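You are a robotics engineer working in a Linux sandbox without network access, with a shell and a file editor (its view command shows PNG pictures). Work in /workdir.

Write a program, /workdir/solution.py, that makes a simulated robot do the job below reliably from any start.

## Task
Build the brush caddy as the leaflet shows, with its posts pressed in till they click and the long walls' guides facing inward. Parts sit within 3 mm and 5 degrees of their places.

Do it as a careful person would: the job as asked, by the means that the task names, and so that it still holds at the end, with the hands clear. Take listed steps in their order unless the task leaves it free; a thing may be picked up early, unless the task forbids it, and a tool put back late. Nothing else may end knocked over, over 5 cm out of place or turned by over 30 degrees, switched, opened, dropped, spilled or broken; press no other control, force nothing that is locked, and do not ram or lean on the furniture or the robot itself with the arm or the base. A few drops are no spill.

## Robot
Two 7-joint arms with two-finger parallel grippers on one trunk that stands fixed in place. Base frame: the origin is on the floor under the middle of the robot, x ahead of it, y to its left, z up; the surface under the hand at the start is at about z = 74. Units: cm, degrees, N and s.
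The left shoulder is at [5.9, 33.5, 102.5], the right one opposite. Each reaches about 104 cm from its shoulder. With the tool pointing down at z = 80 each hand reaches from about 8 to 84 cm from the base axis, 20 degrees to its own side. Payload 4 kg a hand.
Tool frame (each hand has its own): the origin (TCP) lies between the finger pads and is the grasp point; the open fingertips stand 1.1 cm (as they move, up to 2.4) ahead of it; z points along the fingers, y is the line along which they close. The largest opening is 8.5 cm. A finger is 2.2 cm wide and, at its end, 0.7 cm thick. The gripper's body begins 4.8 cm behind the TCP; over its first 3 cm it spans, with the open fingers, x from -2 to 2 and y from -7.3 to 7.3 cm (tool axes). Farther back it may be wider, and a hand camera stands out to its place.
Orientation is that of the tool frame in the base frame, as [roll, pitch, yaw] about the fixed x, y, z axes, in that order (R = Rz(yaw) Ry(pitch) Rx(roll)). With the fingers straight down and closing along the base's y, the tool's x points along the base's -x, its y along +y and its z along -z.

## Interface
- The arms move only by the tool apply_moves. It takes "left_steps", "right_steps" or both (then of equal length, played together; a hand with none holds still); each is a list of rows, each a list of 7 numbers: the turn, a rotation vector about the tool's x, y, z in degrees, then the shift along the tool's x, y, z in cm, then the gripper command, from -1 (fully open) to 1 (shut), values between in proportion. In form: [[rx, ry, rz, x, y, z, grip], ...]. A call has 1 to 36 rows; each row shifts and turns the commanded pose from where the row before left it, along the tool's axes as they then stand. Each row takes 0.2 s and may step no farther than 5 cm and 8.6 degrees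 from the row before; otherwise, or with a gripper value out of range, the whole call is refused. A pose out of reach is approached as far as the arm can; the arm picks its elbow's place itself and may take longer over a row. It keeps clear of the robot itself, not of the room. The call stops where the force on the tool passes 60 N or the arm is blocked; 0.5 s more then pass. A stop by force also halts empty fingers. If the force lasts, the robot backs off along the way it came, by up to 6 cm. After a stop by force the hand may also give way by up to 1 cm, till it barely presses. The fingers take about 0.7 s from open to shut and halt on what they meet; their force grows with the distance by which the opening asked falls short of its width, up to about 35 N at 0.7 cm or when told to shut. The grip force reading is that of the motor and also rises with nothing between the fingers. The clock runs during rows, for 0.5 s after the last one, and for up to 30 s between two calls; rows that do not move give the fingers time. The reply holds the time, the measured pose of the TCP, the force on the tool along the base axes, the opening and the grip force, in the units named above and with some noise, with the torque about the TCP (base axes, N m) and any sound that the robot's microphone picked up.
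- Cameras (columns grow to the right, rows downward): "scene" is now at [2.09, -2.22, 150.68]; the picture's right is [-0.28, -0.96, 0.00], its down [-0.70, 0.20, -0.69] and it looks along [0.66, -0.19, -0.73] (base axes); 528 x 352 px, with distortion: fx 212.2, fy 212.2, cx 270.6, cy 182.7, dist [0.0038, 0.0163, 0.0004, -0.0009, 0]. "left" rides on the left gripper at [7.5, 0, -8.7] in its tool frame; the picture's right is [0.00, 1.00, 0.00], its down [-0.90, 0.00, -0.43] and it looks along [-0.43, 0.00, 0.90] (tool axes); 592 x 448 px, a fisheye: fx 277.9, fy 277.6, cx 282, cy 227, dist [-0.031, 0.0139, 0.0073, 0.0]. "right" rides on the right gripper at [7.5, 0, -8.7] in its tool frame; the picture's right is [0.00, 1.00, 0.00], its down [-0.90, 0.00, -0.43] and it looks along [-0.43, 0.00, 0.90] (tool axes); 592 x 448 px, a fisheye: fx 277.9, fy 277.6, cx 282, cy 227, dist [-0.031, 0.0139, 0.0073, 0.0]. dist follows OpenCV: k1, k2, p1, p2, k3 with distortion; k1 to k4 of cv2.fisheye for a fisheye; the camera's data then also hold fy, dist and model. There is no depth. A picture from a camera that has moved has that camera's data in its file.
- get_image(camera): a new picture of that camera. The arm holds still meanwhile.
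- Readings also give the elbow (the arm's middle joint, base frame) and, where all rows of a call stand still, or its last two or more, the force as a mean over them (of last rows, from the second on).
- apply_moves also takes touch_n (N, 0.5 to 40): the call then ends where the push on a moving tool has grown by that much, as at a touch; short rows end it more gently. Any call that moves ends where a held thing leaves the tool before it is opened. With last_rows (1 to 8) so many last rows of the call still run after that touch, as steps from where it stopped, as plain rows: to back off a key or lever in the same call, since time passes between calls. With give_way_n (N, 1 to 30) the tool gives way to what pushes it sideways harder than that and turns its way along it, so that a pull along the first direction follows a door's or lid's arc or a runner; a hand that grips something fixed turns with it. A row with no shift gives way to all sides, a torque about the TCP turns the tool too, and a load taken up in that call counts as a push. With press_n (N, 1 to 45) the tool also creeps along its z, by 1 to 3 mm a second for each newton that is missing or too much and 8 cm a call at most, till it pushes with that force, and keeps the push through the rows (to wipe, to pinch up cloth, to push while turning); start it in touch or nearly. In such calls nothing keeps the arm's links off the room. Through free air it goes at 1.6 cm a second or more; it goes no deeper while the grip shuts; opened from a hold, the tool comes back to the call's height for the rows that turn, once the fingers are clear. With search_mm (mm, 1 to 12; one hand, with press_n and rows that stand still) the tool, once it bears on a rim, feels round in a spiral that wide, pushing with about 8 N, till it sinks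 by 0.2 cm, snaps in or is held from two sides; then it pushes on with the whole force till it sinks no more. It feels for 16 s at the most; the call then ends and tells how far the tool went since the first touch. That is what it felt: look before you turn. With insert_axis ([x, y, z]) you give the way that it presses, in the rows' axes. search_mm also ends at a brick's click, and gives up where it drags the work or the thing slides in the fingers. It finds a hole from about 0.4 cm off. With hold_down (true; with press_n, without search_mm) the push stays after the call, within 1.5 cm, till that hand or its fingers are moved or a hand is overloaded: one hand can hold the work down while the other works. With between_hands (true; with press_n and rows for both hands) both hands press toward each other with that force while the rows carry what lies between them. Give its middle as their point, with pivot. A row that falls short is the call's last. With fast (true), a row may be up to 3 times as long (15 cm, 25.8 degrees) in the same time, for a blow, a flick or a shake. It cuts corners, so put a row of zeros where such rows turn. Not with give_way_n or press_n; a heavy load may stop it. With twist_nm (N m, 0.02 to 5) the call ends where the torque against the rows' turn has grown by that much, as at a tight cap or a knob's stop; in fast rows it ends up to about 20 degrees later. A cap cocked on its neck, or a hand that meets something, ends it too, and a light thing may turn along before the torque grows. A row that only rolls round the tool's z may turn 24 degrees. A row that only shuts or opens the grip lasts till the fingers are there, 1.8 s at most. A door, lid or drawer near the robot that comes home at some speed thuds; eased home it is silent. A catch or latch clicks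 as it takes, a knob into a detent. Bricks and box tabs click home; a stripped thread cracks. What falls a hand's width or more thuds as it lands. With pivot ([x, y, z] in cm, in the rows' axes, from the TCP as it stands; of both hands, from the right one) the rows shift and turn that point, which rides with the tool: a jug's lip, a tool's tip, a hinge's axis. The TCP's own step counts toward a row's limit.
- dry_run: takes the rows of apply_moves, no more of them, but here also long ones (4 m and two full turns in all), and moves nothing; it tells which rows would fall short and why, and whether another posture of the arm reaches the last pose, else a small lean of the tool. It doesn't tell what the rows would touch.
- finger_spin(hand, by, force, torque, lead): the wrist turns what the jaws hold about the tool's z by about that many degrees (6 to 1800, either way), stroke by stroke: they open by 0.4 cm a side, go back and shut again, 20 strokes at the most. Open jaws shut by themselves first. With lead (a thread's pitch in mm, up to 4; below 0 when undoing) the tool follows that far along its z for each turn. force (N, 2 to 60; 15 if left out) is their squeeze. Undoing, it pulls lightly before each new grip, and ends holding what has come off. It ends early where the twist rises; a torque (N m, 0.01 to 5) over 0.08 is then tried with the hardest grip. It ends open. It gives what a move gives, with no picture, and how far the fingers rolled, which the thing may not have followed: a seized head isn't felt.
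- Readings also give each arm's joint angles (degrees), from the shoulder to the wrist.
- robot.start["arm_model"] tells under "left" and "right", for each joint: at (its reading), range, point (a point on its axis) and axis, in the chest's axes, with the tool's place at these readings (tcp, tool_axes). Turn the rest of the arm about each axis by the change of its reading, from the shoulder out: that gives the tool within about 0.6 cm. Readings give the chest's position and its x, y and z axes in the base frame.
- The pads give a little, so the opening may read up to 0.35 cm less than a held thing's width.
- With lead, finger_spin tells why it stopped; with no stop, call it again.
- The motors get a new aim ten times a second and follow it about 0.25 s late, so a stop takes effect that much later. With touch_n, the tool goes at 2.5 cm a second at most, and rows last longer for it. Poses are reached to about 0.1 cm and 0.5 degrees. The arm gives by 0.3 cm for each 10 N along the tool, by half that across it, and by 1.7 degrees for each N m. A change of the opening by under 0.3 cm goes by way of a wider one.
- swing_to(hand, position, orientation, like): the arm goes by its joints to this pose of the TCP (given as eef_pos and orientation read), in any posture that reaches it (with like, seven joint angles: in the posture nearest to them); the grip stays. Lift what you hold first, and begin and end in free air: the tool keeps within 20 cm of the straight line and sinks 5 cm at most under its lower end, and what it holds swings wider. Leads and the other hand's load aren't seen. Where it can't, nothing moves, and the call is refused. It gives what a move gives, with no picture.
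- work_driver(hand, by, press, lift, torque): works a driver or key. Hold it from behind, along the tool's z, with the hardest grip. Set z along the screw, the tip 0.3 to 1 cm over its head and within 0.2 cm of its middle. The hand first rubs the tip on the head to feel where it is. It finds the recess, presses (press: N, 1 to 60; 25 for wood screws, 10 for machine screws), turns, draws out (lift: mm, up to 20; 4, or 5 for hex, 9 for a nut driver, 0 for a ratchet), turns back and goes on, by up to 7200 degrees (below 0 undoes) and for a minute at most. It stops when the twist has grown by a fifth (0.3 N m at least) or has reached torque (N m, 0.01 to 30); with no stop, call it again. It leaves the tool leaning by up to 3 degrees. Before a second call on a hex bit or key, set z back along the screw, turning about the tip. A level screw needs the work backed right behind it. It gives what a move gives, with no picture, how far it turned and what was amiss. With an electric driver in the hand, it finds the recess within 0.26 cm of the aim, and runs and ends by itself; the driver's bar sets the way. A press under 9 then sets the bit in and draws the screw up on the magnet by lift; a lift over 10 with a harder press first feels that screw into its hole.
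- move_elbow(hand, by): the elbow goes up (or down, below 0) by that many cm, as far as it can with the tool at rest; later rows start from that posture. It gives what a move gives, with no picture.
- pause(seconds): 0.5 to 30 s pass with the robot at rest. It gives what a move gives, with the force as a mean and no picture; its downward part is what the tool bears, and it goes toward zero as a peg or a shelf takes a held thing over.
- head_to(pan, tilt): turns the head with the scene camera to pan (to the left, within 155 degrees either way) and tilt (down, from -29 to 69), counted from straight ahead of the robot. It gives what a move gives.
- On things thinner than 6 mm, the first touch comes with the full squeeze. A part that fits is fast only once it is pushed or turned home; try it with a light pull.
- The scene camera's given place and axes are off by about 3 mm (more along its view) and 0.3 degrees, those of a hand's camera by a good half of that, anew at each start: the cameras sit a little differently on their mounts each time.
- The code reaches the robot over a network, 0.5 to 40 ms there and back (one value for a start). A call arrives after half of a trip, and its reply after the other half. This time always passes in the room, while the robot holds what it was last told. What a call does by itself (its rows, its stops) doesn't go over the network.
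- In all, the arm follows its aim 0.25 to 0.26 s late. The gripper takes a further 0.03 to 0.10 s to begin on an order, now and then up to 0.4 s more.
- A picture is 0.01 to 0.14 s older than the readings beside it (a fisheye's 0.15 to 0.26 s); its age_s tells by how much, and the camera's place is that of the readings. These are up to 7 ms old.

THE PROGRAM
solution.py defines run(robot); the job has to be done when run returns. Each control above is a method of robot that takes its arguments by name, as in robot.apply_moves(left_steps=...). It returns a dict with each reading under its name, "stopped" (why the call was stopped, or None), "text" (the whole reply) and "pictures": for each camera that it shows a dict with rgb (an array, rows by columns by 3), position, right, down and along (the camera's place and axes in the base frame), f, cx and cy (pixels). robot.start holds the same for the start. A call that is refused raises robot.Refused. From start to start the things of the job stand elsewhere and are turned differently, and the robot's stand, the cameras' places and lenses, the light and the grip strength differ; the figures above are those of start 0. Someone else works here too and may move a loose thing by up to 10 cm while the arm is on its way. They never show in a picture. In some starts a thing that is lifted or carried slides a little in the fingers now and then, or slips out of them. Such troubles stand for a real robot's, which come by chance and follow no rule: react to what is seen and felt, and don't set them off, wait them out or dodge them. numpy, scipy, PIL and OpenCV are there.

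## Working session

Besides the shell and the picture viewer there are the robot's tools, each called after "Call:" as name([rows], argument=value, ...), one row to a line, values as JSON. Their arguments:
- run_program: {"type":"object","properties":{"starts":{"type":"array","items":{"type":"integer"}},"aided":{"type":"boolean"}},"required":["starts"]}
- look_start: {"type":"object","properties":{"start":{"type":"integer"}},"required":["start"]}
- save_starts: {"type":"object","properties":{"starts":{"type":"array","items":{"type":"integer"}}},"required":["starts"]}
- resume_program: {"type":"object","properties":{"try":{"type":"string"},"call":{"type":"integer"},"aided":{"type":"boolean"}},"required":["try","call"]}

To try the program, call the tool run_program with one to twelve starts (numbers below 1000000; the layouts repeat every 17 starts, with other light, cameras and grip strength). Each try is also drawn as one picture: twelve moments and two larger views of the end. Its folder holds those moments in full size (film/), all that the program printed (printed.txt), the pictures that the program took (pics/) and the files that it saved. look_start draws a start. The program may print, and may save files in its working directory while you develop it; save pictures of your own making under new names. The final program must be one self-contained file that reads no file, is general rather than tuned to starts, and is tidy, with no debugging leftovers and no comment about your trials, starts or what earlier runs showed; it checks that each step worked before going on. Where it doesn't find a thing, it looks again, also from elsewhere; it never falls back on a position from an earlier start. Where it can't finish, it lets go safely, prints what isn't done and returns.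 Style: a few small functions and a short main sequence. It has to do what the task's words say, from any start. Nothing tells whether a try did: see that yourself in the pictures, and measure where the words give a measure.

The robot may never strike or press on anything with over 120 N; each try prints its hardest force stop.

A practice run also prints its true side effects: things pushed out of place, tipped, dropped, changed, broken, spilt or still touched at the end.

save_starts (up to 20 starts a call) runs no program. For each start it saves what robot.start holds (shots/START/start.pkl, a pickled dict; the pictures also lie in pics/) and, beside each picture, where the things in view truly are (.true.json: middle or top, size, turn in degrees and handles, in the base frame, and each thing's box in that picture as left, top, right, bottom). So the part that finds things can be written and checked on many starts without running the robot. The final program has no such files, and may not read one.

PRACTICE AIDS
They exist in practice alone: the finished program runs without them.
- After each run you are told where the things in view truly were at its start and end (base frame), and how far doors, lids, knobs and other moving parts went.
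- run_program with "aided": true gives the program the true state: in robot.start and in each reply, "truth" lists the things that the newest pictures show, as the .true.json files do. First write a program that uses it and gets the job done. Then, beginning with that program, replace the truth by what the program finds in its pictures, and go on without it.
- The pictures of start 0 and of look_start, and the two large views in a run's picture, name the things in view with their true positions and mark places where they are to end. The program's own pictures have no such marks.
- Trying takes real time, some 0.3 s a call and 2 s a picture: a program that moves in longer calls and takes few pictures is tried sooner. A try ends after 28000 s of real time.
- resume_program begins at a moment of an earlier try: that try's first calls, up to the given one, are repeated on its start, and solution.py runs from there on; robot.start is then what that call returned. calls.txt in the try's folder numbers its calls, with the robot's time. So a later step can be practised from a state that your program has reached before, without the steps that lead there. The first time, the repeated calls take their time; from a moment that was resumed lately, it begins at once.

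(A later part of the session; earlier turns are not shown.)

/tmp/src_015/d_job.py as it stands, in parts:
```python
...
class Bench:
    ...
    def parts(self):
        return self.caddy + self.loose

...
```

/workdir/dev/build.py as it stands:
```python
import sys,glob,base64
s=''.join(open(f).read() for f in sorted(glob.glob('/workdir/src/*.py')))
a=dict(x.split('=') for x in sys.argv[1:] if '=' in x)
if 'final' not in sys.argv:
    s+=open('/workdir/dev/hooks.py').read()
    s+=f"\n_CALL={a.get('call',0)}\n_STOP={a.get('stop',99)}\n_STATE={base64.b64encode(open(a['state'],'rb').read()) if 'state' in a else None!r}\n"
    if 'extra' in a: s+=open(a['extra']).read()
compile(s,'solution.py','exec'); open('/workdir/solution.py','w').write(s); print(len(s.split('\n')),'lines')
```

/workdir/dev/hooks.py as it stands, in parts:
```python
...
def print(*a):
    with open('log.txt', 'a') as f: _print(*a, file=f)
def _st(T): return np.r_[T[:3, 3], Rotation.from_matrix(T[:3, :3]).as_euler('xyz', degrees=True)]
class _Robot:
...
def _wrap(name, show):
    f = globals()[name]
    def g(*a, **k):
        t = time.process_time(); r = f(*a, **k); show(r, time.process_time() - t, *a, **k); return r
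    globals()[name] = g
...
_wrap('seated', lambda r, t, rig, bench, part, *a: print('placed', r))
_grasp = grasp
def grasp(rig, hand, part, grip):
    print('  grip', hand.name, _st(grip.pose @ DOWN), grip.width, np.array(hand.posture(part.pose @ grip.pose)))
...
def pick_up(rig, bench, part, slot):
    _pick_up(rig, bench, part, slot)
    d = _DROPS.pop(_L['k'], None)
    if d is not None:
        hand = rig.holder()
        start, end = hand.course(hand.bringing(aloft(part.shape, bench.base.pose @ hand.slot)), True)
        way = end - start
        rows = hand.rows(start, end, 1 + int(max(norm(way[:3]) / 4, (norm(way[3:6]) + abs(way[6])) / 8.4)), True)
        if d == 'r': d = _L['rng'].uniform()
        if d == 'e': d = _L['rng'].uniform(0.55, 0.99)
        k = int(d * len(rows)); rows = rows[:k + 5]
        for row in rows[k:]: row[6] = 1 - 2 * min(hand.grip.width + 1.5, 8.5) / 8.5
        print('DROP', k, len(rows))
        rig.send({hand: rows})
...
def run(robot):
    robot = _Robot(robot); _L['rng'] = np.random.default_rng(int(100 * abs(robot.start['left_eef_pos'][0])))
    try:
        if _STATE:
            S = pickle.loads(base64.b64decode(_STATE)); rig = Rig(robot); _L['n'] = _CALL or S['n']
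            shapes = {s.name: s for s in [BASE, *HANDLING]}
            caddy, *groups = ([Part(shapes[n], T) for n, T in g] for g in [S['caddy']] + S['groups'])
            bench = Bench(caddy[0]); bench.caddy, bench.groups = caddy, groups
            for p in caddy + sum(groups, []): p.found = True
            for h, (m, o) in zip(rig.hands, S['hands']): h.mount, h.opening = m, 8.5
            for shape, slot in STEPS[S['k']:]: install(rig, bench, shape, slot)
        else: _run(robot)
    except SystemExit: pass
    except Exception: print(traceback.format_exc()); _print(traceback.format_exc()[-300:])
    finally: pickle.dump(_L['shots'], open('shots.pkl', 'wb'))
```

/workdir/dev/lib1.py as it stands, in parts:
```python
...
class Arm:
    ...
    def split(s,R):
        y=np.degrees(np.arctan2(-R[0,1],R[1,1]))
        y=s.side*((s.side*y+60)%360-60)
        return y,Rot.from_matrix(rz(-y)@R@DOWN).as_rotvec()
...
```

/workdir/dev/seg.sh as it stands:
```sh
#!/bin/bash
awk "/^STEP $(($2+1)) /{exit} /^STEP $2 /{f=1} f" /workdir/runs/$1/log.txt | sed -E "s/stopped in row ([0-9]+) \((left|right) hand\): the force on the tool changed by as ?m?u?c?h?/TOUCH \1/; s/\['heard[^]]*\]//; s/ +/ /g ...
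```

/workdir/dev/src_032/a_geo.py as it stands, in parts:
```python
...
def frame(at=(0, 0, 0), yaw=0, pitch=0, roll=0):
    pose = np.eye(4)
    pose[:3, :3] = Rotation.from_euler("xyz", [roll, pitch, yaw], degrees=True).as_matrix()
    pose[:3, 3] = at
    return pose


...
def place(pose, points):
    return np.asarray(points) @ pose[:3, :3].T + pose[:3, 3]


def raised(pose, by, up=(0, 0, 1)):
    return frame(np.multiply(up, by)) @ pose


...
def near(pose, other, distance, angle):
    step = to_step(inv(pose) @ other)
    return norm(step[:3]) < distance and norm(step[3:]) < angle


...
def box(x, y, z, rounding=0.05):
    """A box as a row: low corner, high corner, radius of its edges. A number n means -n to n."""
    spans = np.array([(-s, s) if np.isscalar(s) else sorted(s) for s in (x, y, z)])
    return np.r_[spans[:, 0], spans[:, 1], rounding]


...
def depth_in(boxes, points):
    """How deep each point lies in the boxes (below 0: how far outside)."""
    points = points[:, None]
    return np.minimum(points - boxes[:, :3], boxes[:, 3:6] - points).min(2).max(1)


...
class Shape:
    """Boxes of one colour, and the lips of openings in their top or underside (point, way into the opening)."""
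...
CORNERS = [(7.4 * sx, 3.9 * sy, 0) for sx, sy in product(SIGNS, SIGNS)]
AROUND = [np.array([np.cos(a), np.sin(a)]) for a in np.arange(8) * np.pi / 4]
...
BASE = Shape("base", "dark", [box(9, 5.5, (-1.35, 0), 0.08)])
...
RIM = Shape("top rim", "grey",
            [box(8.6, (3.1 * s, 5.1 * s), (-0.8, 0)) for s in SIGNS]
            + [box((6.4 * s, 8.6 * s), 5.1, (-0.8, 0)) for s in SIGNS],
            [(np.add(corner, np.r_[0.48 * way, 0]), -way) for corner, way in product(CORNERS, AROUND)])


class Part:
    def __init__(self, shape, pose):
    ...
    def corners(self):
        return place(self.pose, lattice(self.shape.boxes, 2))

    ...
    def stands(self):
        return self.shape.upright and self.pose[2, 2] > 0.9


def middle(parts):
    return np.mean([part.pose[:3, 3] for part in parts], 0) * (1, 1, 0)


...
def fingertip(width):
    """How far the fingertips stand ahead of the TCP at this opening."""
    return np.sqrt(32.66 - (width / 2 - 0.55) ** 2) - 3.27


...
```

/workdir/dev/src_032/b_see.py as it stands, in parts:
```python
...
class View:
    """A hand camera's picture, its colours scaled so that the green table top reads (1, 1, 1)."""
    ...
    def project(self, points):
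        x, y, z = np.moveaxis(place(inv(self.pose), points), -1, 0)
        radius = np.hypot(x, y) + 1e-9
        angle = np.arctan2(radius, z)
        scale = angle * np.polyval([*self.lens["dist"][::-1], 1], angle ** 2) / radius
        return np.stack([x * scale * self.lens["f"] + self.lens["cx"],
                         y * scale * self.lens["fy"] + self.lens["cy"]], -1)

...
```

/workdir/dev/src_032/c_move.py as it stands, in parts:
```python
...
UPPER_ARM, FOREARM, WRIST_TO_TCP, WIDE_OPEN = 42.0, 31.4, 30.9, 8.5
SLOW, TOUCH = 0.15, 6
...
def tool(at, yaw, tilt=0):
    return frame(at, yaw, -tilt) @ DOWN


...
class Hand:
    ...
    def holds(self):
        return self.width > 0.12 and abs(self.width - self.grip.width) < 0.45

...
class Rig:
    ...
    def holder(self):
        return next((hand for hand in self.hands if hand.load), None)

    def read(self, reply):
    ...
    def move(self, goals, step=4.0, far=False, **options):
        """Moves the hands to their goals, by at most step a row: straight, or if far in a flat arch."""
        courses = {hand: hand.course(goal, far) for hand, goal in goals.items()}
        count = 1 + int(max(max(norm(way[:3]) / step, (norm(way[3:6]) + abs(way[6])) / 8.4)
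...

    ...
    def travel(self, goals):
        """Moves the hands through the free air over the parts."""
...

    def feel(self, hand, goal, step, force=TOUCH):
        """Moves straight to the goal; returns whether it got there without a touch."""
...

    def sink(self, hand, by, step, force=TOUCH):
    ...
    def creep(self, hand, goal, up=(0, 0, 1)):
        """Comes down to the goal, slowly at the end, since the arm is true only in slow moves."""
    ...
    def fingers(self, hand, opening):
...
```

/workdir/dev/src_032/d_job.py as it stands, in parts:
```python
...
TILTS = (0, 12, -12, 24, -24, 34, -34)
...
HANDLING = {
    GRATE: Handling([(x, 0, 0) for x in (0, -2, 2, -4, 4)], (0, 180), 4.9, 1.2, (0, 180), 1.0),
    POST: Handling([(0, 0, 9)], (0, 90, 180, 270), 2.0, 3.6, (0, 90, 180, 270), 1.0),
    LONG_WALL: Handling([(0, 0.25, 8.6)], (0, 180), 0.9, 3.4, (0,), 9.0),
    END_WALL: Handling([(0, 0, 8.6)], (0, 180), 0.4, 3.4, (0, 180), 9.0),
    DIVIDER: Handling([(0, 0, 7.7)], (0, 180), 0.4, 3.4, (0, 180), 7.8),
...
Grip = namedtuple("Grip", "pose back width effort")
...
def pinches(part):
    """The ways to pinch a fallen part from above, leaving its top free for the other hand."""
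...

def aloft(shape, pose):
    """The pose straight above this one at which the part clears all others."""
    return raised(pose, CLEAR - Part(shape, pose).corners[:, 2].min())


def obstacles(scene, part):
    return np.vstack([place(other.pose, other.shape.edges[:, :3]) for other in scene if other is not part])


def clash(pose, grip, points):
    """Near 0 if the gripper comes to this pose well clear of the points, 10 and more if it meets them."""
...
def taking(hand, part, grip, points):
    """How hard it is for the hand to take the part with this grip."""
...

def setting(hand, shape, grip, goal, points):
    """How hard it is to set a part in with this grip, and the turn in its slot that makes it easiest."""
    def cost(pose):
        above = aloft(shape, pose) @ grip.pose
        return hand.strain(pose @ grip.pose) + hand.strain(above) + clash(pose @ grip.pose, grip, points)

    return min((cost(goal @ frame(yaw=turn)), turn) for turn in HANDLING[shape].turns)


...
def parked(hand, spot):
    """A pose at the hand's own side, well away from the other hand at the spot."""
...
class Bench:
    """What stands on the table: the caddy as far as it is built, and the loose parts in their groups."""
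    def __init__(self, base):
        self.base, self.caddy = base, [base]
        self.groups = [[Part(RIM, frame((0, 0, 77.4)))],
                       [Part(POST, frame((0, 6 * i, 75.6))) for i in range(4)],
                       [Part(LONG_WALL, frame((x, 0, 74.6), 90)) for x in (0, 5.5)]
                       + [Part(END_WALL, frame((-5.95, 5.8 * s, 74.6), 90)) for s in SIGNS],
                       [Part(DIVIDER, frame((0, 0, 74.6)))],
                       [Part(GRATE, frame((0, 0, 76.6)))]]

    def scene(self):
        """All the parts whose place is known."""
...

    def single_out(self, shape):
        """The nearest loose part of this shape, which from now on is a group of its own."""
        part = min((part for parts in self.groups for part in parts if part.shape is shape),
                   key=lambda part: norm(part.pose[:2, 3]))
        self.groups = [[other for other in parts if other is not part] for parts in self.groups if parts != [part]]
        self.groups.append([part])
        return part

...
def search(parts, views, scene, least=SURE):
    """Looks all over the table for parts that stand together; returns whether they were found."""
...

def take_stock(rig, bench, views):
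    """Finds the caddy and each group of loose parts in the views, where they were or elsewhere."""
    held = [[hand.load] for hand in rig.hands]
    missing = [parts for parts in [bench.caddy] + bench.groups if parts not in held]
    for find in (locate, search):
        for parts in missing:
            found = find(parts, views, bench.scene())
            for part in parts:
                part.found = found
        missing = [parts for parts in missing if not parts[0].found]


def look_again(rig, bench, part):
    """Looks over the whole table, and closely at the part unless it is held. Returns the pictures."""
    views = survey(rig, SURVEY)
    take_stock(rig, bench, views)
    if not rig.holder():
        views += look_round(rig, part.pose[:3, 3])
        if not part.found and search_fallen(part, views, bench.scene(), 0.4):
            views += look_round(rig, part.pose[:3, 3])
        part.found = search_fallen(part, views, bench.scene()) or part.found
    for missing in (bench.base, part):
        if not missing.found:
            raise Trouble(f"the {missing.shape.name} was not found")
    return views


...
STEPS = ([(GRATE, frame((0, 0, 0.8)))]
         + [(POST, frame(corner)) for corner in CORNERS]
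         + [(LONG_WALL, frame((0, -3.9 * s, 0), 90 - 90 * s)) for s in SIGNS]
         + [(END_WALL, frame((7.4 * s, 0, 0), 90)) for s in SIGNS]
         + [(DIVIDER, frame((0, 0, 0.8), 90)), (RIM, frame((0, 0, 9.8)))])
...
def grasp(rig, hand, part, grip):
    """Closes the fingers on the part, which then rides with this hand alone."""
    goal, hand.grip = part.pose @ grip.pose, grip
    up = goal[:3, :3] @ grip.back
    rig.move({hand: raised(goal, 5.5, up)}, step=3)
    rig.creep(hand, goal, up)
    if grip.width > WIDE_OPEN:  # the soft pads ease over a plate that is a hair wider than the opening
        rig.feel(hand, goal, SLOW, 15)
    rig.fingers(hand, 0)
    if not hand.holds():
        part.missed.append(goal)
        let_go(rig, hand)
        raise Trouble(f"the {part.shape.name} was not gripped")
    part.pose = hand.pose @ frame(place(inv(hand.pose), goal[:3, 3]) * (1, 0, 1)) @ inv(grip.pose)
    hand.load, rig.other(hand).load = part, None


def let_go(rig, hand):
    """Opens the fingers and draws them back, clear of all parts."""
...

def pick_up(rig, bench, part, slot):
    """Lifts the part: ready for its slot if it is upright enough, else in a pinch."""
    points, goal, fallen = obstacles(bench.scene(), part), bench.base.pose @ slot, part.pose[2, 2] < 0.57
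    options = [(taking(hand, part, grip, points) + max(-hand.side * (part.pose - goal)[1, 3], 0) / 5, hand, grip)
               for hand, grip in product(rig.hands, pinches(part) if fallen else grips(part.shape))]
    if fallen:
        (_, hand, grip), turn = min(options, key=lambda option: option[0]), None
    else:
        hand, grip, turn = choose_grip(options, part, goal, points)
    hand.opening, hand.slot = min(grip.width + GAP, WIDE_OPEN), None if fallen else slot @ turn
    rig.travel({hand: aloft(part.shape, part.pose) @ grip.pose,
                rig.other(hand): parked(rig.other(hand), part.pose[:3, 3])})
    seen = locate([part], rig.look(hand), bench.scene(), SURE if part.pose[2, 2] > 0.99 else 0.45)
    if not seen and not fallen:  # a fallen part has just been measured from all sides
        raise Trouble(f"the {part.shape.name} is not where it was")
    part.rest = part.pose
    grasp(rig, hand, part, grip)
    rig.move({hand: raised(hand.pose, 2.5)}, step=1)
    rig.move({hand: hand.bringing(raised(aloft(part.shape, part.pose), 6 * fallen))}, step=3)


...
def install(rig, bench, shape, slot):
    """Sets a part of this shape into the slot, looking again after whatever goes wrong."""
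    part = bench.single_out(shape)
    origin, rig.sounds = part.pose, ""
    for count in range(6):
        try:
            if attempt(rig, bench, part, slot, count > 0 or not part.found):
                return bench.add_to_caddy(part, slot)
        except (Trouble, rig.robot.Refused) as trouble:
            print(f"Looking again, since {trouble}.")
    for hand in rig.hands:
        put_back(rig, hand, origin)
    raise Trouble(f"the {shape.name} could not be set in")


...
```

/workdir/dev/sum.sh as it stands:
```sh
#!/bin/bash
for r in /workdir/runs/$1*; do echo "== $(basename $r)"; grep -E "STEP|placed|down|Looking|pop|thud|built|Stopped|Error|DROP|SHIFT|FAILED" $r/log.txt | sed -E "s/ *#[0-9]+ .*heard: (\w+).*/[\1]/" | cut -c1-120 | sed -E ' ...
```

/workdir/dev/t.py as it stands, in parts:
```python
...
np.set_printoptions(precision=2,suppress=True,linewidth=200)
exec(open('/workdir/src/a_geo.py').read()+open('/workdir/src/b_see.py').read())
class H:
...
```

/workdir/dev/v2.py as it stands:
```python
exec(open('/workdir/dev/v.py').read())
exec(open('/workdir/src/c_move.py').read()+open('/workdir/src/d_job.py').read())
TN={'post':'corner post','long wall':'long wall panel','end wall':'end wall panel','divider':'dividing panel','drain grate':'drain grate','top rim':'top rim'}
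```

```bash
cd /workdir; python3 - <<'E'
import re
def sub(f,a,b,n=1):
    s=open(f).read(); assert s.count(a)==n,(f,a,s.count(a)); open(f,'w').write(s.replace(a,b))
sub('src/a_geo.py','''            [(np.add(corner, np.r_[0.48 * way, 0]), -way) for corner, way in product(CORNERS, AROUND)])
''','''            [(np.add(corner, np.r_[0.48 * way, 0]), -way) for corner, way in product(CORNERS, AROUND)])
BLOCK = Shape("post block", "wood", [box(13, 12.5, (-1.4, 1))])
RACK = Shape("panel rack", "wood", [box(12.5, 13, (-0.4, 1.2))])
''')
sub('src/a_geo.py','''        return self.shape.upright and self.pose[2, 2] > 0.9
''','''        return self.shape.upright and self.pose[2, 2] > 0.9

    @property
    def fallen(self):
        return self.pose[2, 2] < 0.57
''')
J='src/d_job.py'
sub(J,'''def aloft(shape, pose):''','''def presses(part):
    """The ways to set the fingertips on a lying part."""
    for yaw, tilt in product(range(0, 360, 20), TILTS[:5]):
        pose = tool(place(part.pose, part.shape.centre), yaw, tilt) @ frame((0, 0, 0.5 - fingertip(0)))
        yield Grip(inv(part.pose) @ pose, pose[2, :3], 0, (tilt / 10) ** 2)


def aloft(shape, pose):''')
sub(J,'''def obstacles(scene, part):
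    return np.vstack([place(other.pose, other.shape.edges[:, :3]) for other in scene if other is not part])


''','')
sub(J,'''def setting(hand, shape, grip, goal, points):''','''def way_out(part, points):
    """The shifts by which a part that lies hemmed in slides to where it can be pinched; none if it need not."""
    def roomy(shift, limit):
        return any(clash(frame(shift) @ part.pose @ grip.pose, grip, points) < limit for grip in pinches(part))

    def free(shift):
        at = place(part.pose, part.shape.centre) + shift
        return (points[:, 0].min() < at[0] < points[:, 0].max()
                and depth_in(part.shape.boxes, place(inv(part.pose), low - shift)).max() < -0.1)

    heights = part.corners[:, 2]
    if not part.fallen or part.shape is RIM or np.ptp(heights) > 4 or roomy((0, 0, 0), 12 - 5 * len(part.missed)):
        return []
    low = points[points[:, 2] < heights.max() + 0.5]
    ways = np.random.default_rng(len(part.missed)).normal(size=(3000, 2, 3)) * (5, 5, 0)
    for first, second in sorted(ways, key=lambda legs: norm(legs, axis=1).sum()):
        shifts = [*np.linspace(first / 4, first, 8), *np.linspace(first, first + second, 8)]
        if all(map(free, shifts)) and roomy(first + second, 0.1):
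            return [first, second]
    return []


def setting(hand, shape, grip, goal, points):''')
sub(J,'''        self.base, self.caddy = base, [base]
''','''        self.base, self.caddy, self.boards = base, [base], []
''')
sub(J,'''    def single_out(self, shape):''','''    def note_boards(self):
        """Places the block and the rack by the parts that stand in them."""
        rim, post, wall = (parts[0].pose for parts in self.groups[:3])
        side = np.sign((inv(post) @ rim)[0, 3])
        self.boards = [Part(BLOCK, post @ frame((9.9 * side, 9, 0))), Part(RACK, wall @ frame((0, 4.95, 0)))]

    def obstacles(self, part):
        return np.vstack([place(other.pose, other.shape.edges[:, :3])
                          for other in self.scene() + self.boards if other is not part])

    def single_out(self, shape):''')
sub(J,'obstacles(bench.scene(), part)','bench.obstacles(part)',2)
sub(J,'''    take_stock(rig, bench, views)
    for part in bench.scene():''','''    take_stock(rig, bench, views)
    bench.note_boards()
    for part in bench.scene():''')
sub(J,'''    rig.move({hand: raised(goal, 5.5, up)}, step=3)
    rig.creep(hand, goal, up)
    if grip.width > WIDE_OPEN:  # the soft pads ease over a plate that is a hair wider than the opening
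        rig.feel(hand, goal, SLOW, 15)
    rig.fingers(hand, 0)
    if not hand.holds():
''','''    if rig.feel(hand, raised(goal, 5.5, up), 0.5):
        rig.creep(hand, goal, up)
    if near(hand.pose, goal, 1.8, 6):
        if grip.width > WIDE_OPEN:  # the soft pads ease over a plate that is a hair wider than the opening
            rig.feel(hand, goal, SLOW, 15)
        rig.fingers(hand, 0)
    if hand.opening or not hand.holds():
''')
sub(J,'''def pick_up(rig, bench, part, slot):
    """Lifts the part: ready for its slot if it is upright enough, else in a pinch."""
    points, goal, fallen = bench.obstacles(part), bench.base.pose @ slot, part.pose[2, 2] < 0.57
''','''def go_over(rig, hand, part, grip):
    rig.travel({hand: aloft(part.shape, part.pose) @ grip.pose,
                rig.other(hand): parked(rig.other(hand), part.pose[:3, 3])})


def slide(rig, part, legs, points):
    """Slides a lying part by these shifts, under the lightly pressing fingertips."""
    stages = [Part(part.shape, frame(shift) @ part.pose) for shift in np.cumsum([np.zeros(3), *legs], 0)]
    hand, grip = min(product(rig.hands, presses(part)),
                     key=lambda option: sum(taking(option[0], stage, option[1], points) for stage in stages))
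    hand.opening, hand.grip, goal = 0.3, grip, part.pose @ grip.pose
    go_over(rig, hand, part, grip)
    rig.creep(hand, goal)
    if near(hand.pose, goal, 2.2, 6):
        for leg in legs:
            rig.move({hand: frame(leg) @ hand.pose}, step=0.5, press_n=5)
    rig.sink(hand, -1, 0.5)
    let_go(rig, hand)


def pick_up(rig, bench, part, slot):
    """Lifts the part: ready for its slot if it is upright enough, else in a pinch."""
    points, goal, fallen = bench.obstacles(part), bench.base.pose @ slot, part.fallen
''')
sub(J,'''    rig.travel({hand: aloft(part.shape, part.pose) @ grip.pose,
                rig.other(hand): parked(rig.other(hand), part.pose[:3, 3])})
    seen =''','''    go_over(rig, hand, part, grip)
    seen =''')
sub(J,'''    if not rig.holder():
        pick_up(rig, bench, part, slot)
''','''    if not rig.holder():
        legs = way_out(part, bench.obstacles(part))
        if legs:
            slide(rig, part, legs, bench.obstacles(part))
            look_again(rig, bench, part)
        pick_up(rig, bench, part, slot)
''')
H='dev/hooks.py'
sub(H,"_grasp = grasp\n","_wrap('way_out', lambda r, t, part, *a: part.fallen and print('  WAY', np.array(r).ravel(), round(t, 1)))\n_grasp = grasp\n")
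sub(H,"            for p in caddy + sum(groups, []): p.found = True\n","""            for p in caddy + sum(groups, []): p.found = True
            S0 = pickle.loads(base64.b64decode(_STATE0)); b0 = Bench(caddy[0]); b0.groups = [[Part(shapes[n], T) for n, T in g] for g in S0['groups']]
            w, e = b0.groups[2][0], b0.groups[2][2]
            if (inv(w.pose) @ e.pose)[1, 3] < 0: w.pose = w.pose @ frame(yaw=180)
            b0.note_boards(); bench.boards = b0.boards; print('BOARDS', [_st(b.pose) for b in bench.boards])
""")
sub('dev/build.py',"    if 'extra' in a","    if 'state' in a: s+=f\"_STATE0={base64.b64encode(open(a['state'].rsplit('/',1)[0]+'/state0.pkl','rb').read())!r}\\n\"\n    if 'extra' in a")
E
cat > dev/w1.py <<'E'
import glob,pickle,time,re,sys
exec(''.join(open(f).read() for f in sorted(glob.glob('/workdir/src/*.py'))))
np.set_printoptions(precision=1,suppress=True,linewidth=200)
shapes={s.name:s for s in [BASE,*HANDLING]}
def load(run,k):
    S=pickle.load(open(f'{run}/state{k}.pkl','rb')); S0=pickle.load(open(f'{run}/state0.pkl','rb'))
    caddy,*groups=([Part(shapes[n],T) for n,T in g if n in shapes] for g in [S['caddy']]+S['groups'])
    b=Bench(caddy[0]); b.groups=[[Part(shapes[n],T) for n,T in g] for g in S0['groups']]
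    w,e=b.groups[2][0],b.groups[2][2]
    if (inv(w.pose)@e.pose)[1,3]<0: w.pose=w.pose@frame(yaw=180)
    b.note_boards(); b.caddy,b.groups=caddy,groups
    for p in caddy+sum(groups,[]): p.found=True
    return b
for run in sorted(glob.glob('runs/029*')+glob.glob('runs/03[01]*')):
    k=None; seen=set(); last=None
    for l in open(run+'/log.txt'):
        m=re.match(r'STEP (\d+)',l)
        if m: k=int(m[1]); last=None
        m=re.match(r'  near (.*) True [\d.]+ \[(.*)\]',l)
        if m: last=np.array(m[2].split(),float)
        if l.startswith('  grip') and last is not None and k not in seen:
            seen.add(k); b=load(run,k); p=b.single_out(STEPS[k][0]); p.pose=frame(last[:3],*last[3:][::-1])
            if not p.fallen: continue
            pts=b.obstacles(p); t=time.time(); w=way_out(p,pts)
            print(run[5:],k,place(p.pose,p.shape.centre),'ptp',np.ptp(p.corners[:,2]).round(1),'clash',round(min([clash(p.pose@g.pose,g,pts) for g in pinches(p)],default=-1),1),np.array(w).ravel(),round(time.time()-t,1))
E
python3 dev/w1.py
```

```text
029_start0 1 [41.7 -9.3 75. ] ptp 2.0 clash 0 [] 0.0
029_start0 2 [ 70.3 -12.5  75. ] ptp 2.0 clash 0 [] 0.0
029_start0 4 [ 66.6 -46.7  76.6] ptp 2.1 clash 25.1 [ -1.2 -15.7  -0.   -1.5   4.5  -0. ] 2.3
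029_start1 1 [61.4 -3.1 75. ] ptp 2.1 clash 0 [] 0.0
029_start1 2 [ 59.3 -15.3  75. ] ptp 2.1 clash 20.4 [1.5 0.9 0.  0.9 1.1 0. ] 0.5
029_start1 3 [ 49.7 -19.4  75. ] ptp 2.1 clash 11.1 [] 0.1
029_start11 1 [ 64.  -13.6  75.9] ptp 3.8 clash 0 [] 0.0
029_start11 2 [48.7 -1.5 75.8] ptp 3.8 clash 0 [] 0.0
029_start11 3 [67.7 11.2 75. ] ptp 2.1 clash 0 [] 0.0
029_start11 4 [ 59.  -14.3  76.3] ptp 2.9 clash 23.8 [] 2.4
029_start14 1 [ 69.3 -11.4  75. ] ptp 2.0 clash 8.4 [] 0.0
029_start14 2 [71.  -9.  78.1] ptp 5.0 clash 0 [] 0.0
029_start8 1 [70.6 11.  75. ] ptp 2.1 clash 0 [] 0.0
029_start8 2 [61.9 -5.9 75. ] ptp 2.0 clash 9.2 [] 0.0
029_start8 3 [ 49.9 -10.6  75.8] ptp 3.7 clash 8.1 [] 0.0
029_start9 1 [70.5  3.2 76.5] ptp 2.1 clash 13.4 [ 8.8 -0.1  0.  -2.5 -0.   0. ] 1.5
029_start9 2 [49.8  5.6 75. ] ptp 2.0 clash 0 [] 0.0
029_start9 3 [73.  16.7 74.9] ptp 2.1 clash 10.0 [] 0.0
030_start1 1 [51.1 -1.9 75. ] ptp 2.0 clash 0.1 [] 0.0
030_start14 0 [45.4  5.2 74.9] ptp 1.8 clash 0 [] 0.0
030_start14 1 [69.1  7.8 75.9] ptp 4.0 clash 1.3 [] 0.0
030_start16 1 [ 64.2 -10.7  75.9] ptp 3.9 clash 0 [] 0.0
030_start16 2 [44.6 -3.3 75. ] ptp 2.0 clash 0 [] 0.0
030_start16 3 [74.3  2.5 78.7] ptp 9.7 clash 0 [] 0.0
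030_start16 4 [59.3 -8.3 75. ] ptp 2.1 clash 22.6 [ 1.1  1.  -0.   1.7 -2.2  0. ] 1.7
030_start3 1 [ 66.2 -23.2  76.6] ptp 5.6 clash 0 [] 0.0
030_start9 1 [63.5 -2.4 75. ] ptp 2.1 clash 28.5 [ 4.7 -0.9 -0.   7.8  0.7  0. ] 4.8
031_start1 1 [60.  -4.9 75.9] ptp 3.8 clash 0 [] 0.0
031_start1 2 [ 47.8 -19.7  75. ] ptp 2.1 clash 27.8 [-7.8  1.1  0.  -6.3  2.5  0. ] 3.9
031_start1 6 [47.3 -0.7 74.9] ptp 2.4 clash 0 [] 0.1
031_start1 8 [46.3 -1.9 74.2] ptp 0.6 clash 83.5 [-0.2  1.5 -0.   0.4  0.3 -0. ] 0.2
031_start12 1 [36.9  3.3 74.9] ptp 2.1 clash 0 [] 0.0
031_start12 2 [60.9 14.6 75.9] ptp 4.0 clash 3.1 [] 0.0
031_start12 6 [ 41.6 -11.8  75.7] ptp 3.2 clash 0 [] 0.0
031_start12 8 [49.5 -6.9 75.8] ptp 0.4 clash 54.8 [-3.  -9.8  0.   5.  -4.4  0. ] 1.1
031_start12 9 [48.4 16.4 74.2] ptp 0.5 clash 27.6 [-1.3 -1.3 -0.  -0.1 -1.6 -0. ] 0.3
031_start14 1 [71.6 -7.  74.9] ptp 2.1 clash 17.9 [] 0.2
031_start14 2 [67.2 -8.7 81. ] ptp 11.0 clash 0 [] 0.1
031_start14 6 [56.2 14.9 75.4] ptp 2.7 clash 0 [] 0.0
031_start14 8 [54.5 11.6 74.2] ptp 0.5 clash 0 [] 0.1
031_start4 1 [65.4 -7.8 74.9] ptp 2.1 clash 0 [] 0.0
031_start4 2 [61.4 -6.3 76. ] ptp 4.1 clash 0 [] 0.0
031_start4 6 [ 66.  -11.   75.2] ptp 2.9 clash 0 [] 0.1
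031_start4 7 [62.8 26.3 76. ] ptp 0.7 clash 0 [] 0.0
```

```bash
cd /workdir; python3 - <<'E'
import glob,re
tot=0
for f in sorted(glob.glob('runs/02[0-9]*/log.txt')+glob.glob('runs/03*/log.txt')):
    L=open(f).read().split('\n')
    for i,l in enumerate(L):
        if l.startswith('  grip'):
            tot+=1; seq=[]
            for m in L[i+2:i+8]:
                if 'touch_n' in m: seq.append(m)
                else: close=m; break
            if len(seq)<3:
                ok='not gripped' not in ' '.join(L[i:i+22])
                z=lambda m:re.search(r'[lr] \[([^\]]*)\]',m)[1].split(',')[2]
                if ok: print(f[5:-8],re.sub(' +',' ',l)[:60],len(seq),z(L[i+1]),z(seq[-1]) if seq else '', 'stopped' in seq[-1], re.search(r' w([\d.]+)',close)[1])
print(tot)
E
```

```text
022_start4  grip left [ 0. -1.17 2.3 0. -79.62 90. ] 1.1 [ 51.38 -40.54 2  82.32  78.48 True 1.13
029_start1  grip right [ 0. -1.63 2.5 0. -89.91 90. ] 2.0 [ 53.66 18.25 2  82.1  78.02 True 2.03
029_start1  grip right [ 1.63 0. 2.49 180. -89.68 0. ] 2.0 [ 44.65 19.4 2  81.97  77.91 True 1.99
029_start14  grip right [ -1.59 0. 2.84 0. -77.94 0. ] 2.0 [63.15 16.97  2  81.81  78.04 True 1.99
029_start14  grip right [ -1.59 0. 2.84 0. -77.88 0. ] 2.0 [63.35 16.65  2  81.75  78.07 True 1.99
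029_start9  grip left [ 1.59 0. 2.83 0. -78.13 180. ] 2.0 [ 66.37 -10.6 2  81.87  78.15 True 2.0
030_start9  grip right [ 0. 1.63 2.51 0. -89.63 -90. ] 2.0 [ 66.85 26.8 2  82.18  77.83 True 2.01
031_start14  grip right [ 0. -1.59 2.84 0. -77.78 90. ] 2.0 [68.42 18.51 2  81.72  78.13 True 1.99
546
```

```bash
cd /workdir; cat > dev/ed.py <<'E'
def sub(f,a,b,n=1):
    s=open(f).read(); assert s.count(a)==n,(f,a,s.count(a)); open(f,'w').write(s.replace(a,b))
J='/workdir/src/d_job.py'
E
python3 - <<'E'
exec(open('dev/ed.py').read())
sub(J,'''    if rig.feel(hand, raised(goal, 5.5, up), 0.5):
        rig.creep(hand, goal, up)
    if near(hand.pose, goal, 1.8, 6):''','''    rig.feel(hand, raised(goal, 5.5, up), 0.5)
    rig.creep(hand, goal, up)
    if near(hand.pose, goal, 2.1, 8):''')
sub(J,'''    if not part.fallen or part.shape is RIM or np.ptp(heights) > 4 or roomy((0, 0, 0), 12 - 5 * len(part.missed)):''','''    if not part.fallen or part.shape is RIM or np.ptp(heights) > 4 or roomy((0, 0, 0), 3):''')
sub(J,'''        legs = way_out(part, bench.obstacles(part))
''','''        legs = part.missed and way_out(part, bench.obstacles(part))
''')
E
for r in 031_start1 031_start12; do grep -A1 DROP runs/$r/log.txt | tail -1 | cut -c1-100; done
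python3 dev/build.py state=runs/031_start1/state8.pkl call=601 stop=9
```

```text
   #601 t1346.2 apply [13]  l [41.05, -11.8, 94.91] F[0.0, 0.2, 0.3] w1.87  {'heard': 'thud'} ['hear
   #656 t1476.5 apply [13]  l [53.36, 8.97, 97.82] F[0.2, -0.3, -1.0] w1.9  {'heard': 'thud'} ['hear
1314 lines
```

Call:
resume_program(try="031_start1", call=601)

```text
start 1: the program ran to its end; ended at 1508 s after 101 calls; force stops 0; side effects: none; picture: runs/033_start1/film.png
truly, at the start (base frame, cm): caddy base middle [48.4, -11.8, 74.8], turned -6.0 degrees; drain grate middle [48.6, -51.3, 75.7], turned 14.0 degrees; long wall panel middle [59.2, 22.0, 78.9], turned -90.0 degrees; end wall panel middle [48.0, 27.8, 78.9], turned -90.0 degrees; long wall panel middle [53.7, 22.0, 78.9], turned -90.0 degrees; end wall panel middle [48.0, 16.2, 78.9], turned -90.0 degrees; dividing panel middle [41.5, 22.0, 78.4], turned -90.0 degrees; top rim middle [48.8, -34.7, 77.0], turned -95.0 degrees; corner post middle [57.8, -26.5, 80.2], turned -95.0 degrees; corner post middle [57.2, -32.5, 80.2], turned -95.0 degrees; corner post middle [56.7, -38.5, 80.2], turned -95.0 degrees; corner post middle [56.1, -44.5, 80.2], turned -95.0 degrees; post block middle [47.0, -34.6, 75.3], turned -95.0 degrees; panel rack middle [49.0, 22.0, 74.9], turned -90.0 degrees; caddy leaflet middle [79.3, -27.8, 87.3], turned -95.0 degrees
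truly, at the end (base frame, cm): caddy base middle [49.6, -9.9, 74.8], turned -5.0 degrees; drain grate middle [49.5, -10.0, 75.5], turned -5.0 degrees; long wall panel middle [59.5, 22.0, 78.9], turned -89.0 degrees; end wall panel middle [47.9, 27.5, 80.1], turned -89.0 degrees; long wall panel middle [54.1, 22.0, 78.9], turned -89.0 degrees; end wall panel middle [48.6, 16.1, 78.9], turned -89.0 degrees; dividing panel middle [41.8, 21.9, 78.4], turned -89.0 degrees; top rim middle [48.8, -34.7, 77.0], turned -95.0 degrees; corner post middle [65.9, -9.1, 75.0], turned -173.0 degrees; corner post middle [59.7, -11.5, 75.0], turned -4.0 degrees; corner post middle [42.5, -5.4, 80.2], turned -95.0 degrees; corner post middle [41.9, -13.2, 80.2], turned -95.0 degrees; panel rack middle [49.3, 21.9, 74.9], turned -89.0 degrees; post block middle [47.0, -34.6, 75.3], turned -95.0 degrees; red napkin middle [81.5, 28.9, 75.8]; yellow dishcloth middle [76.1, 6.4, 76.5]
  File "solution.py", line 1284, in install
    try: return _install(rig, bench, shape, slot)
                ~~~~~~~~^^^^^^^^^^^^^^^^^^^^^^^^^
  File "solution.py", line 1171, in install
    raise Trouble(f"the {shape.name} could not be set in")
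<run_path>.Trouble: the end wall could not be set in
```

```bash
cd /workdir; echo "_DROPS={7:'e',8:'e',9:'e'}; _GO_ON=True" > dev/x2.py; sed -i "s/d = _L\['rng'\].uniform(0.55, 0.99)/d = _L['rng'].uniform(0.5, 0.85)/" dev/hooks.py; python3 dev/build.py extra=dev/x2.py stop=10
```

```text
1314 lines
```

Call:
run_program(starts=[7,10,12])

```text
start 7: the program ran to its end; ended at 988 s after 502 calls; force stops 0; side effects: none; picture: runs/034_start7/film.png
truly, at the start (base frame, cm): caddy base middle [50.4, -10.7, 74.8], turned -89.0 degrees; drain grate middle [52.7, -21.7, 76.5], turned 59.0 degrees; long wall panel middle [59.2, 17.0, 78.9], turned -90.0 degrees; end wall panel middle [48.0, 22.8, 78.9], turned -90.0 degrees; long wall panel middle [53.7, 17.0, 78.9], turned -90.0 degrees; end wall panel middle [48.0, 11.2, 78.9], turned -90.0 degrees; dividing panel middle [41.5, 17.0, 78.4], turned -90.0 degrees; top rim middle [50.7, -39.7, 77.0], turned -89.0 degrees; corner post middle [58.8, -30.5, 80.2], turned -89.0 degrees; corner post middle [58.9, -36.5, 80.2], turned -89.0 degrees; corner post middle [59.0, -42.5, 80.2], turned -89.0 degrees; corner post middle [59.1, -48.5, 80.2], turned -89.0 degrees; post block middle [49.0, -39.7, 75.3], turned -89.0 degrees; panel rack middle [49.0, 17.0, 74.9], turned -90.0 degrees; caddy leaflet middle [78.1, -40.2, 87.3], turned -92.0 degrees; yellow dishcloth middle [76.1, 1.4, 76.5]
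truly, at the end (base frame, cm): caddy base middle [50.3, -10.7, 74.8], turned -89.0 degrees; drain grate middle [50.3, -10.6, 75.5], turned -89.0 degrees; long wall panel middle [54.0, -10.6, 79.9], turned -89.0 degrees; end wall panel middle [50.2, -3.3, 79.9], turned -178.0 degrees; long wall panel middle [46.6, -10.8, 79.9], turned 91.0 degrees; end wall panel middle [50.6, -18.1, 79.9], turned -178.0 degrees; dividing panel middle [50.4, -10.7, 80.2], turned -178.0 degrees; top rim middle [50.7, -39.7, 77.0], turned -89.0 degrees; corner post middle [54.4, -18.0, 80.2], turned -88.0 degrees; corner post middle [46.6, -18.2, 80.2], turned -88.0 degrees; corner post middle [54.0, -3.2, 80.2], turned -179.0 degrees; corner post middle [46.2, -3.4, 80.2], turned -178.0 degrees; panel rack middle [49.4, 16.7, 74.9], turned -89.0 degrees; yellow dishcloth middle [76.1, 1.4, 76.5]; post block middle [48.9, -39.7, 75.3], turned -89.0 degrees; caddy leaflet middle [78.1, -40.2, 87.3], turned -92.0 degrees

start 10: the program ran to its end; ended at 1339 s after 733 calls; force stops 0; side effects: pc divider on the floor; picture: runs/034_start10/film.png
truly, at the start (base frame, cm): caddy base middle [50.1, -4.4, 74.8], turned 103.0 degrees; drain grate middle [69.9, -15.7, 74.9], turned 89.0 degrees; long wall panel middle [68.3, 23.9, 78.9], turned -86.0 degrees; end wall panel middle [56.6, 28.9, 78.9], turned -86.0 degrees; long wall panel middle [62.8, 23.5, 78.9], turned -86.0 degrees; end wall panel middle [57.5, 17.3, 78.9], turned -86.0 degrees; dividing panel middle [50.6, 22.6, 78.4], turned -86.0 degrees; top rim middle [63.5, -35.1, 77.0], turned -86.0 degrees; corner post middle [71.1, -25.6, 80.2], turned -86.0 degrees; corner post middle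 [71.5, -31.5, 80.2], turned -86.0 degrees; corner post middle [71.9, -37.5, 80.2], turned -86.0 degrees; corner post middle [72.4, -43.5, 80.2], turned -86.0 degrees; panel rack middle [58.0, 23.2, 74.9], turned -86.0 degrees; post block middle [61.7, -35.2, 75.3], turned -86.0 degrees
truly, at the end (base frame, cm): caddy base middle [50.1, -4.3, 74.8], turned 104.0 degrees; drain grate middle [50.0, -4.4, 75.5], turned -76.0 degrees; long wall panel middle [53.6, -3.5, 79.9], turned -76.0 degrees; end wall panel middle [49.1, 6.7, 77.6], turned -163.0 degrees; long wall panel middle [46.6, -5.2, 79.9], turned 104.0 degrees; end wall panel middle [51.9, -11.5, 79.9], turned -166.0 degrees; dividing panel middle [31.2, 31.4, 0.2], turned -54.0 degrees; top rim middle [63.5, -35.1, 77.0], turned -86.0 degrees; corner post middle [55.7, -10.6, 80.2], turned -76.0 degrees; corner post middle [48.1, -12.5, 80.2], turned -76.0 degrees; corner post middle [52.1, 3.8, 80.2], turned -76.0 degrees; corner post middle [44.5, 1.9, 80.2], turned -166.0 degrees; panel rack middle [58.0, 23.2, 74.9], turned -86.0 degrees; post block middle [61.7, -35.2, 75.3], turned -86.0 degrees

start 12: the program ran to its end; ended at 1244 s after 647 calls; force stops 0; side effects: none; picture: runs/034_start12/film.png
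truly, at the start (base frame, cm): caddy base middle [54.0, 4.3, 74.8], turned -105.0 degrees; drain grate middle [64.3, -42.9, 75.7], turned -71.0 degrees; long wall panel middle [61.1, 32.9, 78.9], turned -91.0 degrees; end wall panel middle [50.0, 39.0, 78.9], turned -91.0 degrees; long wall panel middle [55.6, 33.0, 78.9], turned -91.0 degrees; end wall panel middle [49.7, 27.4, 78.9], turned -91.0 degrees; dividing panel middle [43.4, 33.4, 78.4], turned -91.0 degrees; top rim middle [56.9, -23.2, 77.0], turned -97.0 degrees; corner post middle [66.2, -15.3, 80.2], turned -97.0 degrees; corner post middle [65.4, -21.3, 80.2], turned -97.0 degrees; corner post middle [64.6, -27.2, 80.2], turned -97.0 degrees; corner post middle [63.8, -33.2, 80.2], turned -97.0 degrees; panel rack middle [50.9, 33.2, 74.9], turned -91.0 degrees; post block middle [55.1, -23.0, 75.3], turned -97.0 degrees; yellow dishcloth middle [81.1, 16.5, 76.5]; caddy leaflet middle [84.1, -19.3, 87.3], turned -92.0 degrees
truly, at the end (base frame, cm): caddy base middle [53.8, 4.6, 74.8], turned -107.0 degrees; drain grate middle [53.8, 4.6, 75.5], turned -106.0 degrees; long wall panel middle [50.3, 5.6, 79.9], turned 73.0 degrees; end wall panel middle [51.7, -2.4, 79.9], turned -17.0 degrees; long wall panel middle [57.3, 3.5, 79.9], turned -106.0 degrees; end wall panel middle [53.6, 14.0, 78.3], turned -17.0 degrees; dividing panel middle [53.8, 4.6, 80.2], turned 163.0 degrees; top rim middle [56.9, -23.2, 77.0], turned -97.0 degrees; corner post middle [52.2, 12.8, 80.2], turned 164.0 degrees; corner post middle [59.7, 10.6, 80.2], turned -106.0 degrees; corner post middle [48.0, -1.4, 80.2], turned -16.0 degrees; corner post middle [55.5, -3.6, 80.2], turned -17.0 degrees; post block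 middle [55.1, -23.0, 75.3], turned -97.0 degrees; panel rack middle [50.8, 33.2, 74.9], turned -91.0 degrees; yellow dishcloth middle [81.1, 16.5, 76.5]; caddy leaflet middle [84.1, -19.3, 87.3], turned -92.0 degrees
```

```bash
cd /workdir; dev/sum.sh 034 | sed -E 's/Looking again, since//g' | cut -c1-1000; for a in "034_start10 7" "034_start12 8"; do echo "== $a"; dev/seg.sh $a | grep -E "near|grip|Looking|DROP|TOUCH|stopped|WAY|press_n" | head -26; done
```

```text
== 034_start10
|0 d0.39 T |1 d0.11 T |2 d0.06 T |3 d0.04 T |4 d0.06 T |5 d0.09 T |6 d9.01 d0.05 T |7 DROP 7 12  the end wall slipped out. F d0.05 T |8 DROP 8 12 [thud]  the end wall slipped out. F  the end wall was not gripped. F  the end wall was not gripped. F  the end wall was not gripped. F  the end wall was not gripped. F  the end wall was not gripped. FAILED the end wall could not be set in |9 DROP 17 22 [thud]  the divider slipped out.  the divider was not found.  the divider was not found.  the divider was not found.  the divider was not found.  the divider was not found. FAILED the divider could not be set in 
== 034_start12
|0 d0.51 T |1 d0.9 d0.15 T |2 d0.07 T |3 d0.07 T |4 d0.11 T |5 d0. T |6 d0.09 T |7 DROP 9 12 [thud]  the end wall slipped out. F  the end wall is not where it was. F  the end wall was not gripped. F  the end wall was not gripped. F  the end wall was not gripped. F  the end wall was not gripped. FAILED the end wall could not be set in |8 DROP 9 13  the end wall slipped out. F d0.13 T |9 DROP 8 11  the divider slipped out. F d0.04 T 
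== 034_start7
|0 d0.48 T |1 d0.01 T |2 d0.04 T |3 d1.01 d0.11 T |4 d0.13 T |5 d0.07 T |6 d0.05 T |7 DROP 8 13 [thud]  the end wall slipped out. F d0.04 T |8 DROP 9 13  the end wall slipped out. F d0.05 T |9 DROP 24 29  the divider slipped out. F d-0.05 T 
== 034_start10 7
 grip left [-0. 0. 7.63 0. -0. 0. ] 0.4 [ 55.01 -17.55 52.72 58. ]
DROP 7 12
Looking again, since the end wall slipped out.
 near end wall True 0.91 [ 63.28 0.09 74.25 -89.87 1.99 35.1 ] 12.0
 near end wall True 0.92 [ 63.29 0.09 74.23 -89.98 1.86 35.01] 18.8
 grip left [ 0. -0.94 2. 0. -89.98 90. ] 6.6 [ 65.11 -28.67 62.14 21.16]
 grip right [-0. 0. 7.63 0. -0. 0. ] 0.4 [62.47 9.44 86.46 -5.07]
 #288 t534.1 apply [21]  r [51.66, -11.7, 83.3] F[-0.9, 0.2, 1.1] w0.4 TOUCH 21 
== 034_start12 8
 grip left [-0. 0. 7.63 0. -0. 0. ] 0.4 [45.64 7.12 42.09 83.25]
DROP 9 13
Looking again, since the end wall slipped out.
 near end wall True 0.91 [ 44.87 7.23 77.35 -126.59 89.74 54.15] 12.5
 near end wall True 0.91 [ 44.88 7.23 77.35 -93.46 89.75 87.42] 23.2
 grip left [ -3.63 0. 2. 180. -89.98 180. ] 0.4 [ 46.32 -35.62 40.9 -49.03]
 grip right [-0. 0. 7.63 0. -0. 0. ] 0.4 [53.76 13.62 57.58 74.95]
 #536 t1040.5 apply [21]  r [52.05, -2.49, 84.13] F[0.1, -1.4, 0.5] w0.37 TOUCH 21 
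```

```bash
cd /workdir; for a in "034_start10 8" "034_start12 7"; do echo "== $a"; dev/seg.sh $a | grep -E "near|grip|Looking|DROP|TOUCH|stopped|WAY|press_n" | head -32; done; grep -A1 "DROP 17" runs/034_start10/log.txt | cut -c1-200;  grep -B2 "DROP 17" runs/034_start10/log.txt | cut -c1-200
```

```text
== 034_start10 8
 grip left [-0. 0. 7.63 0. -0. 0. ] 0.4 [51.91 -5.34 49.04 68.17]
DROP 8 12
Looking again, since the end wall slipped out.
 near end wall True 0.88 [48.31 8.56 74.07 34.12 -0.11 24.37] 11.8
 near end wall True 0.89 [48.33 8.57 74.09 34.11 -0.12 24.34] 20.0
 grip left [ -0.3 0. 7.97 0. 24. 180. ] 0.4 [ 62.45 -51.36 85.43 -84. ]
 #363 t689.8 apply [19]  l [50.98, 1.81, 86.77] F[-0.5, -1.1, 1.4] w2.08 TOUCH 18 
 #364 t690.8 apply [10]  l [50.96, 1.85, 86.77] F[0.7, -1.3, 1.0] w2.08 TOUCH 3 
Looking again, since the end wall was not gripped.
 near end wall True 0.87 [48.3 8.57 74.05 34.15 -0.16 24.04] 11.4
 grip left [ -0.3 0. 7.97 0. -24. 0. ] 0.4 [ 62.18 -51.47 84.83 96.03]
 #408 t781.9 apply [19]  l [50.79, 2.27, 87.26] F[-1.4, 0.0, 0.9] w2.09 TOUCH 17 
 #409 t782.9 apply [10]  l [50.79, 2.27, 87.25] F[-1.1, -0.5, 2.3] w2.09 TOUCH 3 
Looking again, since the end wall was not gripped.
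 near end wall True 0.87 [48.28 8.62 74.07 34.49 -0.15 23.57] 11.2
 grip left [ -0.15 0. 7.82 0. -12. 0. ] 0.4 [ 65.12 -46.56 91.27 104.08]
 #451 t854.8 apply [19]  l [50.83, 2.44, 87.87] F[-0.8, -0.3, 1.0] w2.08 TOUCH 15 
 #452 t855.7 apply [12]  l [50.84, 2.58, 87.85] F[0.4, 0.5, 0.2] w2.08 TOUCH 2 
Looking again, since the end wall was not gripped.
 near end wall True 0.86 [48.26 8.63 74.07 33.58 -0.09 23.14] 11.1
 grip left [ -0.15 0. 7.82 0. 12. 180. ] 0.4 [ 64.72 -46.4 90.02 -76.38]
 #496 t943.3 apply [19]  l [50.75, 2.35, 87.21] F[-2.4, 1.7, 2.0] w2.16 TOUCH 17 
 #497 t944.3 apply [10]  l [50.8, 2.37, 87.2] F[-1.0, 1.0, 1.2] w2.16 TOUCH 2 
Looking again, since the end wall was not gripped.
 near end wall True 0.85 [48.24 8.66 74.06 33.67 -0.19 22.67] 11.7
 grip left [ -0.15 0. 7.82 0. 12. 180. ] 0.4 [ 64.57 -46.62 89.65 -76.18]
 #541 t1039.5 apply [19]  l [50.65, 2.4, 87.2] F[-1.5, 0.2, 1.2] w2.17 TOUCH 17 
 #542 t1040.6 apply [10]  l [50.66, 2.35, 87.13] F[-0.4, -0.1, 2.5] w2.17 TOUCH 3 
Looking again, since the end wall was not gripped.
== 034_start12 7
 grip left [-0. 0. 7.63 0. -0. 0. ] 0.4 [45.45 -7.97 41.85 68.05]
DROP 9 12
Looking again, since the end wall slipped out.
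 near end wall True 0.91 [ 53.63 14.27 74.03 -5.93 0.18 164.96] 11.8
 near end wall True 0.93 [ 53.62 14.27 74.03 -5.91 0.13 164.85] 23.6
Looking again, since the end wall is not where it was.
 near end wall True 0.9 [ 53.59 14.3 74.06 -6.04 -0.29 164.68] 11.1
 grip left [ -0.15 0. 7.82 0. -12. 0. ] 0.4 [ 59.46 -25.02 70.96 -19.76]
 #304 t584.6 apply [16]  l [53.43, 12.73, 87.66] F[-0.3, 0.1, -0.6] w2.02 TOUCH 16 
 #305 t585.8 apply [8]  l [53.45, 12.69, 87.5] F[-0.2, -0.4, -0.2] w2.08 TOUCH 3 
Looking again, since the end wall was not gripped.
 near end wall True 0.92 [ 53.61 14.28 74.07 -5.88 -0.02 164.93] 11.9
 grip left [ -0.3 0. 7.97 0. -24. 0. ] 0.4 [ 65.16 -23.71 89.83 -16.37]
 #348 t672.4 apply [17]  l [53.6, 12.89, 87.6] F[0.1, -1.6, -0.9] w2.15 TOUCH 17 
 #349 t673.5 apply [7]  l [53.59, 12.93, 87.48] F[-0.4, -1.7, 0.4] w2.15 TOUCH 3 
Looking again, since the end wall was not gripped.
 near end wall True 0.91 [ 53.64 14.32 74.04 -4.99 0.16 164.33] 12.3
 grip right [ -0.15 0. 7.82 0. 12. 180. ] 0.4 [ 68.8 38.94 76.72 124.79]
 #392 t755.8 apply [16]  r [53.4, 12.95, 87.6] F[0.1, -1.8, -0.1] w2.13 TOUCH 16 
 #393 t756.9 apply [8]  r [53.41, 13.04, 87.63] F[-0.5, -2.0, -0.4] w2.13 TOUCH 3 
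Looking again, since the end wall was not gripped.
 near end wall True 0.9 [ 53.64 14.31 74.04 -4.54 0.06 163.58] 13.3
 grip left [-0. 0. 7.63 0. -0. 0. ] 0.4 [ 52.78 -25.25 50.73 -23.31]
 #435 t833.9 apply [16]  l [53.39, 13.33, 88.14] F[-0.3, 1.3, 1.0] w2.03 TOUCH 16 
 #436 t834.9 apply [9]  l [53.39, 13.37, 88.13] F[-0.7, -0.5, 0.9] w2.03 TOUCH 3 
Looking again, since the end wall was not gripped.
DROP 17 22
   #558 t1071.5 apply [22]  l [48.86, 5.8, 97.95] F[0.0, 1.0, 1.0] w1.88  {'heard': 'thud, thud'} ['heard: thud, thud']
   #556 t1064.4 apply [3]  l [50.53, 22.62, 83.89] F[0.5, 0.0, 0.1] w0.42   
   #557 t1066.5 apply [4]  l [50.54, 22.64, 93.93] F[-0.3, 0.1, -0.7] w0.42   
DROP 17 22
```

```bash
cd /workdir; cat > dev/cut.py <<'E'
import pickle,sys,glob
exec(''.join(open(f).read() for f in sorted(glob.glob('/workdir/src/*.py'))))
rows=[]
for a in sys.argv[1:]:
    run,n0,n1,x,y=a.split(','); S=pickle.load(open(f'runs/{run}/shots.pkl','rb')); ims=[]
    for s in S:
        if int(n0)<=s['n']<=int(n1) and len(s['pics'])==1:
            h=Hand('left',1); h.mount=s['mounts'][0]; v=View(s['pics'][0],h,[]); c=v.project(np.array([float(x),float(y),78])).astype(int)
            im=np.pad(np.asarray(s['pics'][0]['rgb']),((200,200),(200,200),(0,0)))[c[1]+100:c[1]+300,c[0]+100:c[0]+300]
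            ims.append(cv2.resize(im,(300,300)))
    ims=(ims+[np.zeros((300,300,3),np.uint8)]*4)[:4]; rows.append(np.hstack(ims))
cv2.imwrite('dev/cut.png',np.vstack(rows)[...,::-1])
E
a=$(grep -n "STEP 9" runs/034_start10/log.txt | grep -oE "[0-9]+$"); b=$(grep "STEP 8" runs/034_start12/log.txt | grep -oE "[0-9]+$"); python3 dev/cut.py 034_start10,$((a-32)),$a,49.1,6.7 034_start12,$((b-32)),$b,53.6,14
```

```text
(no output)
```

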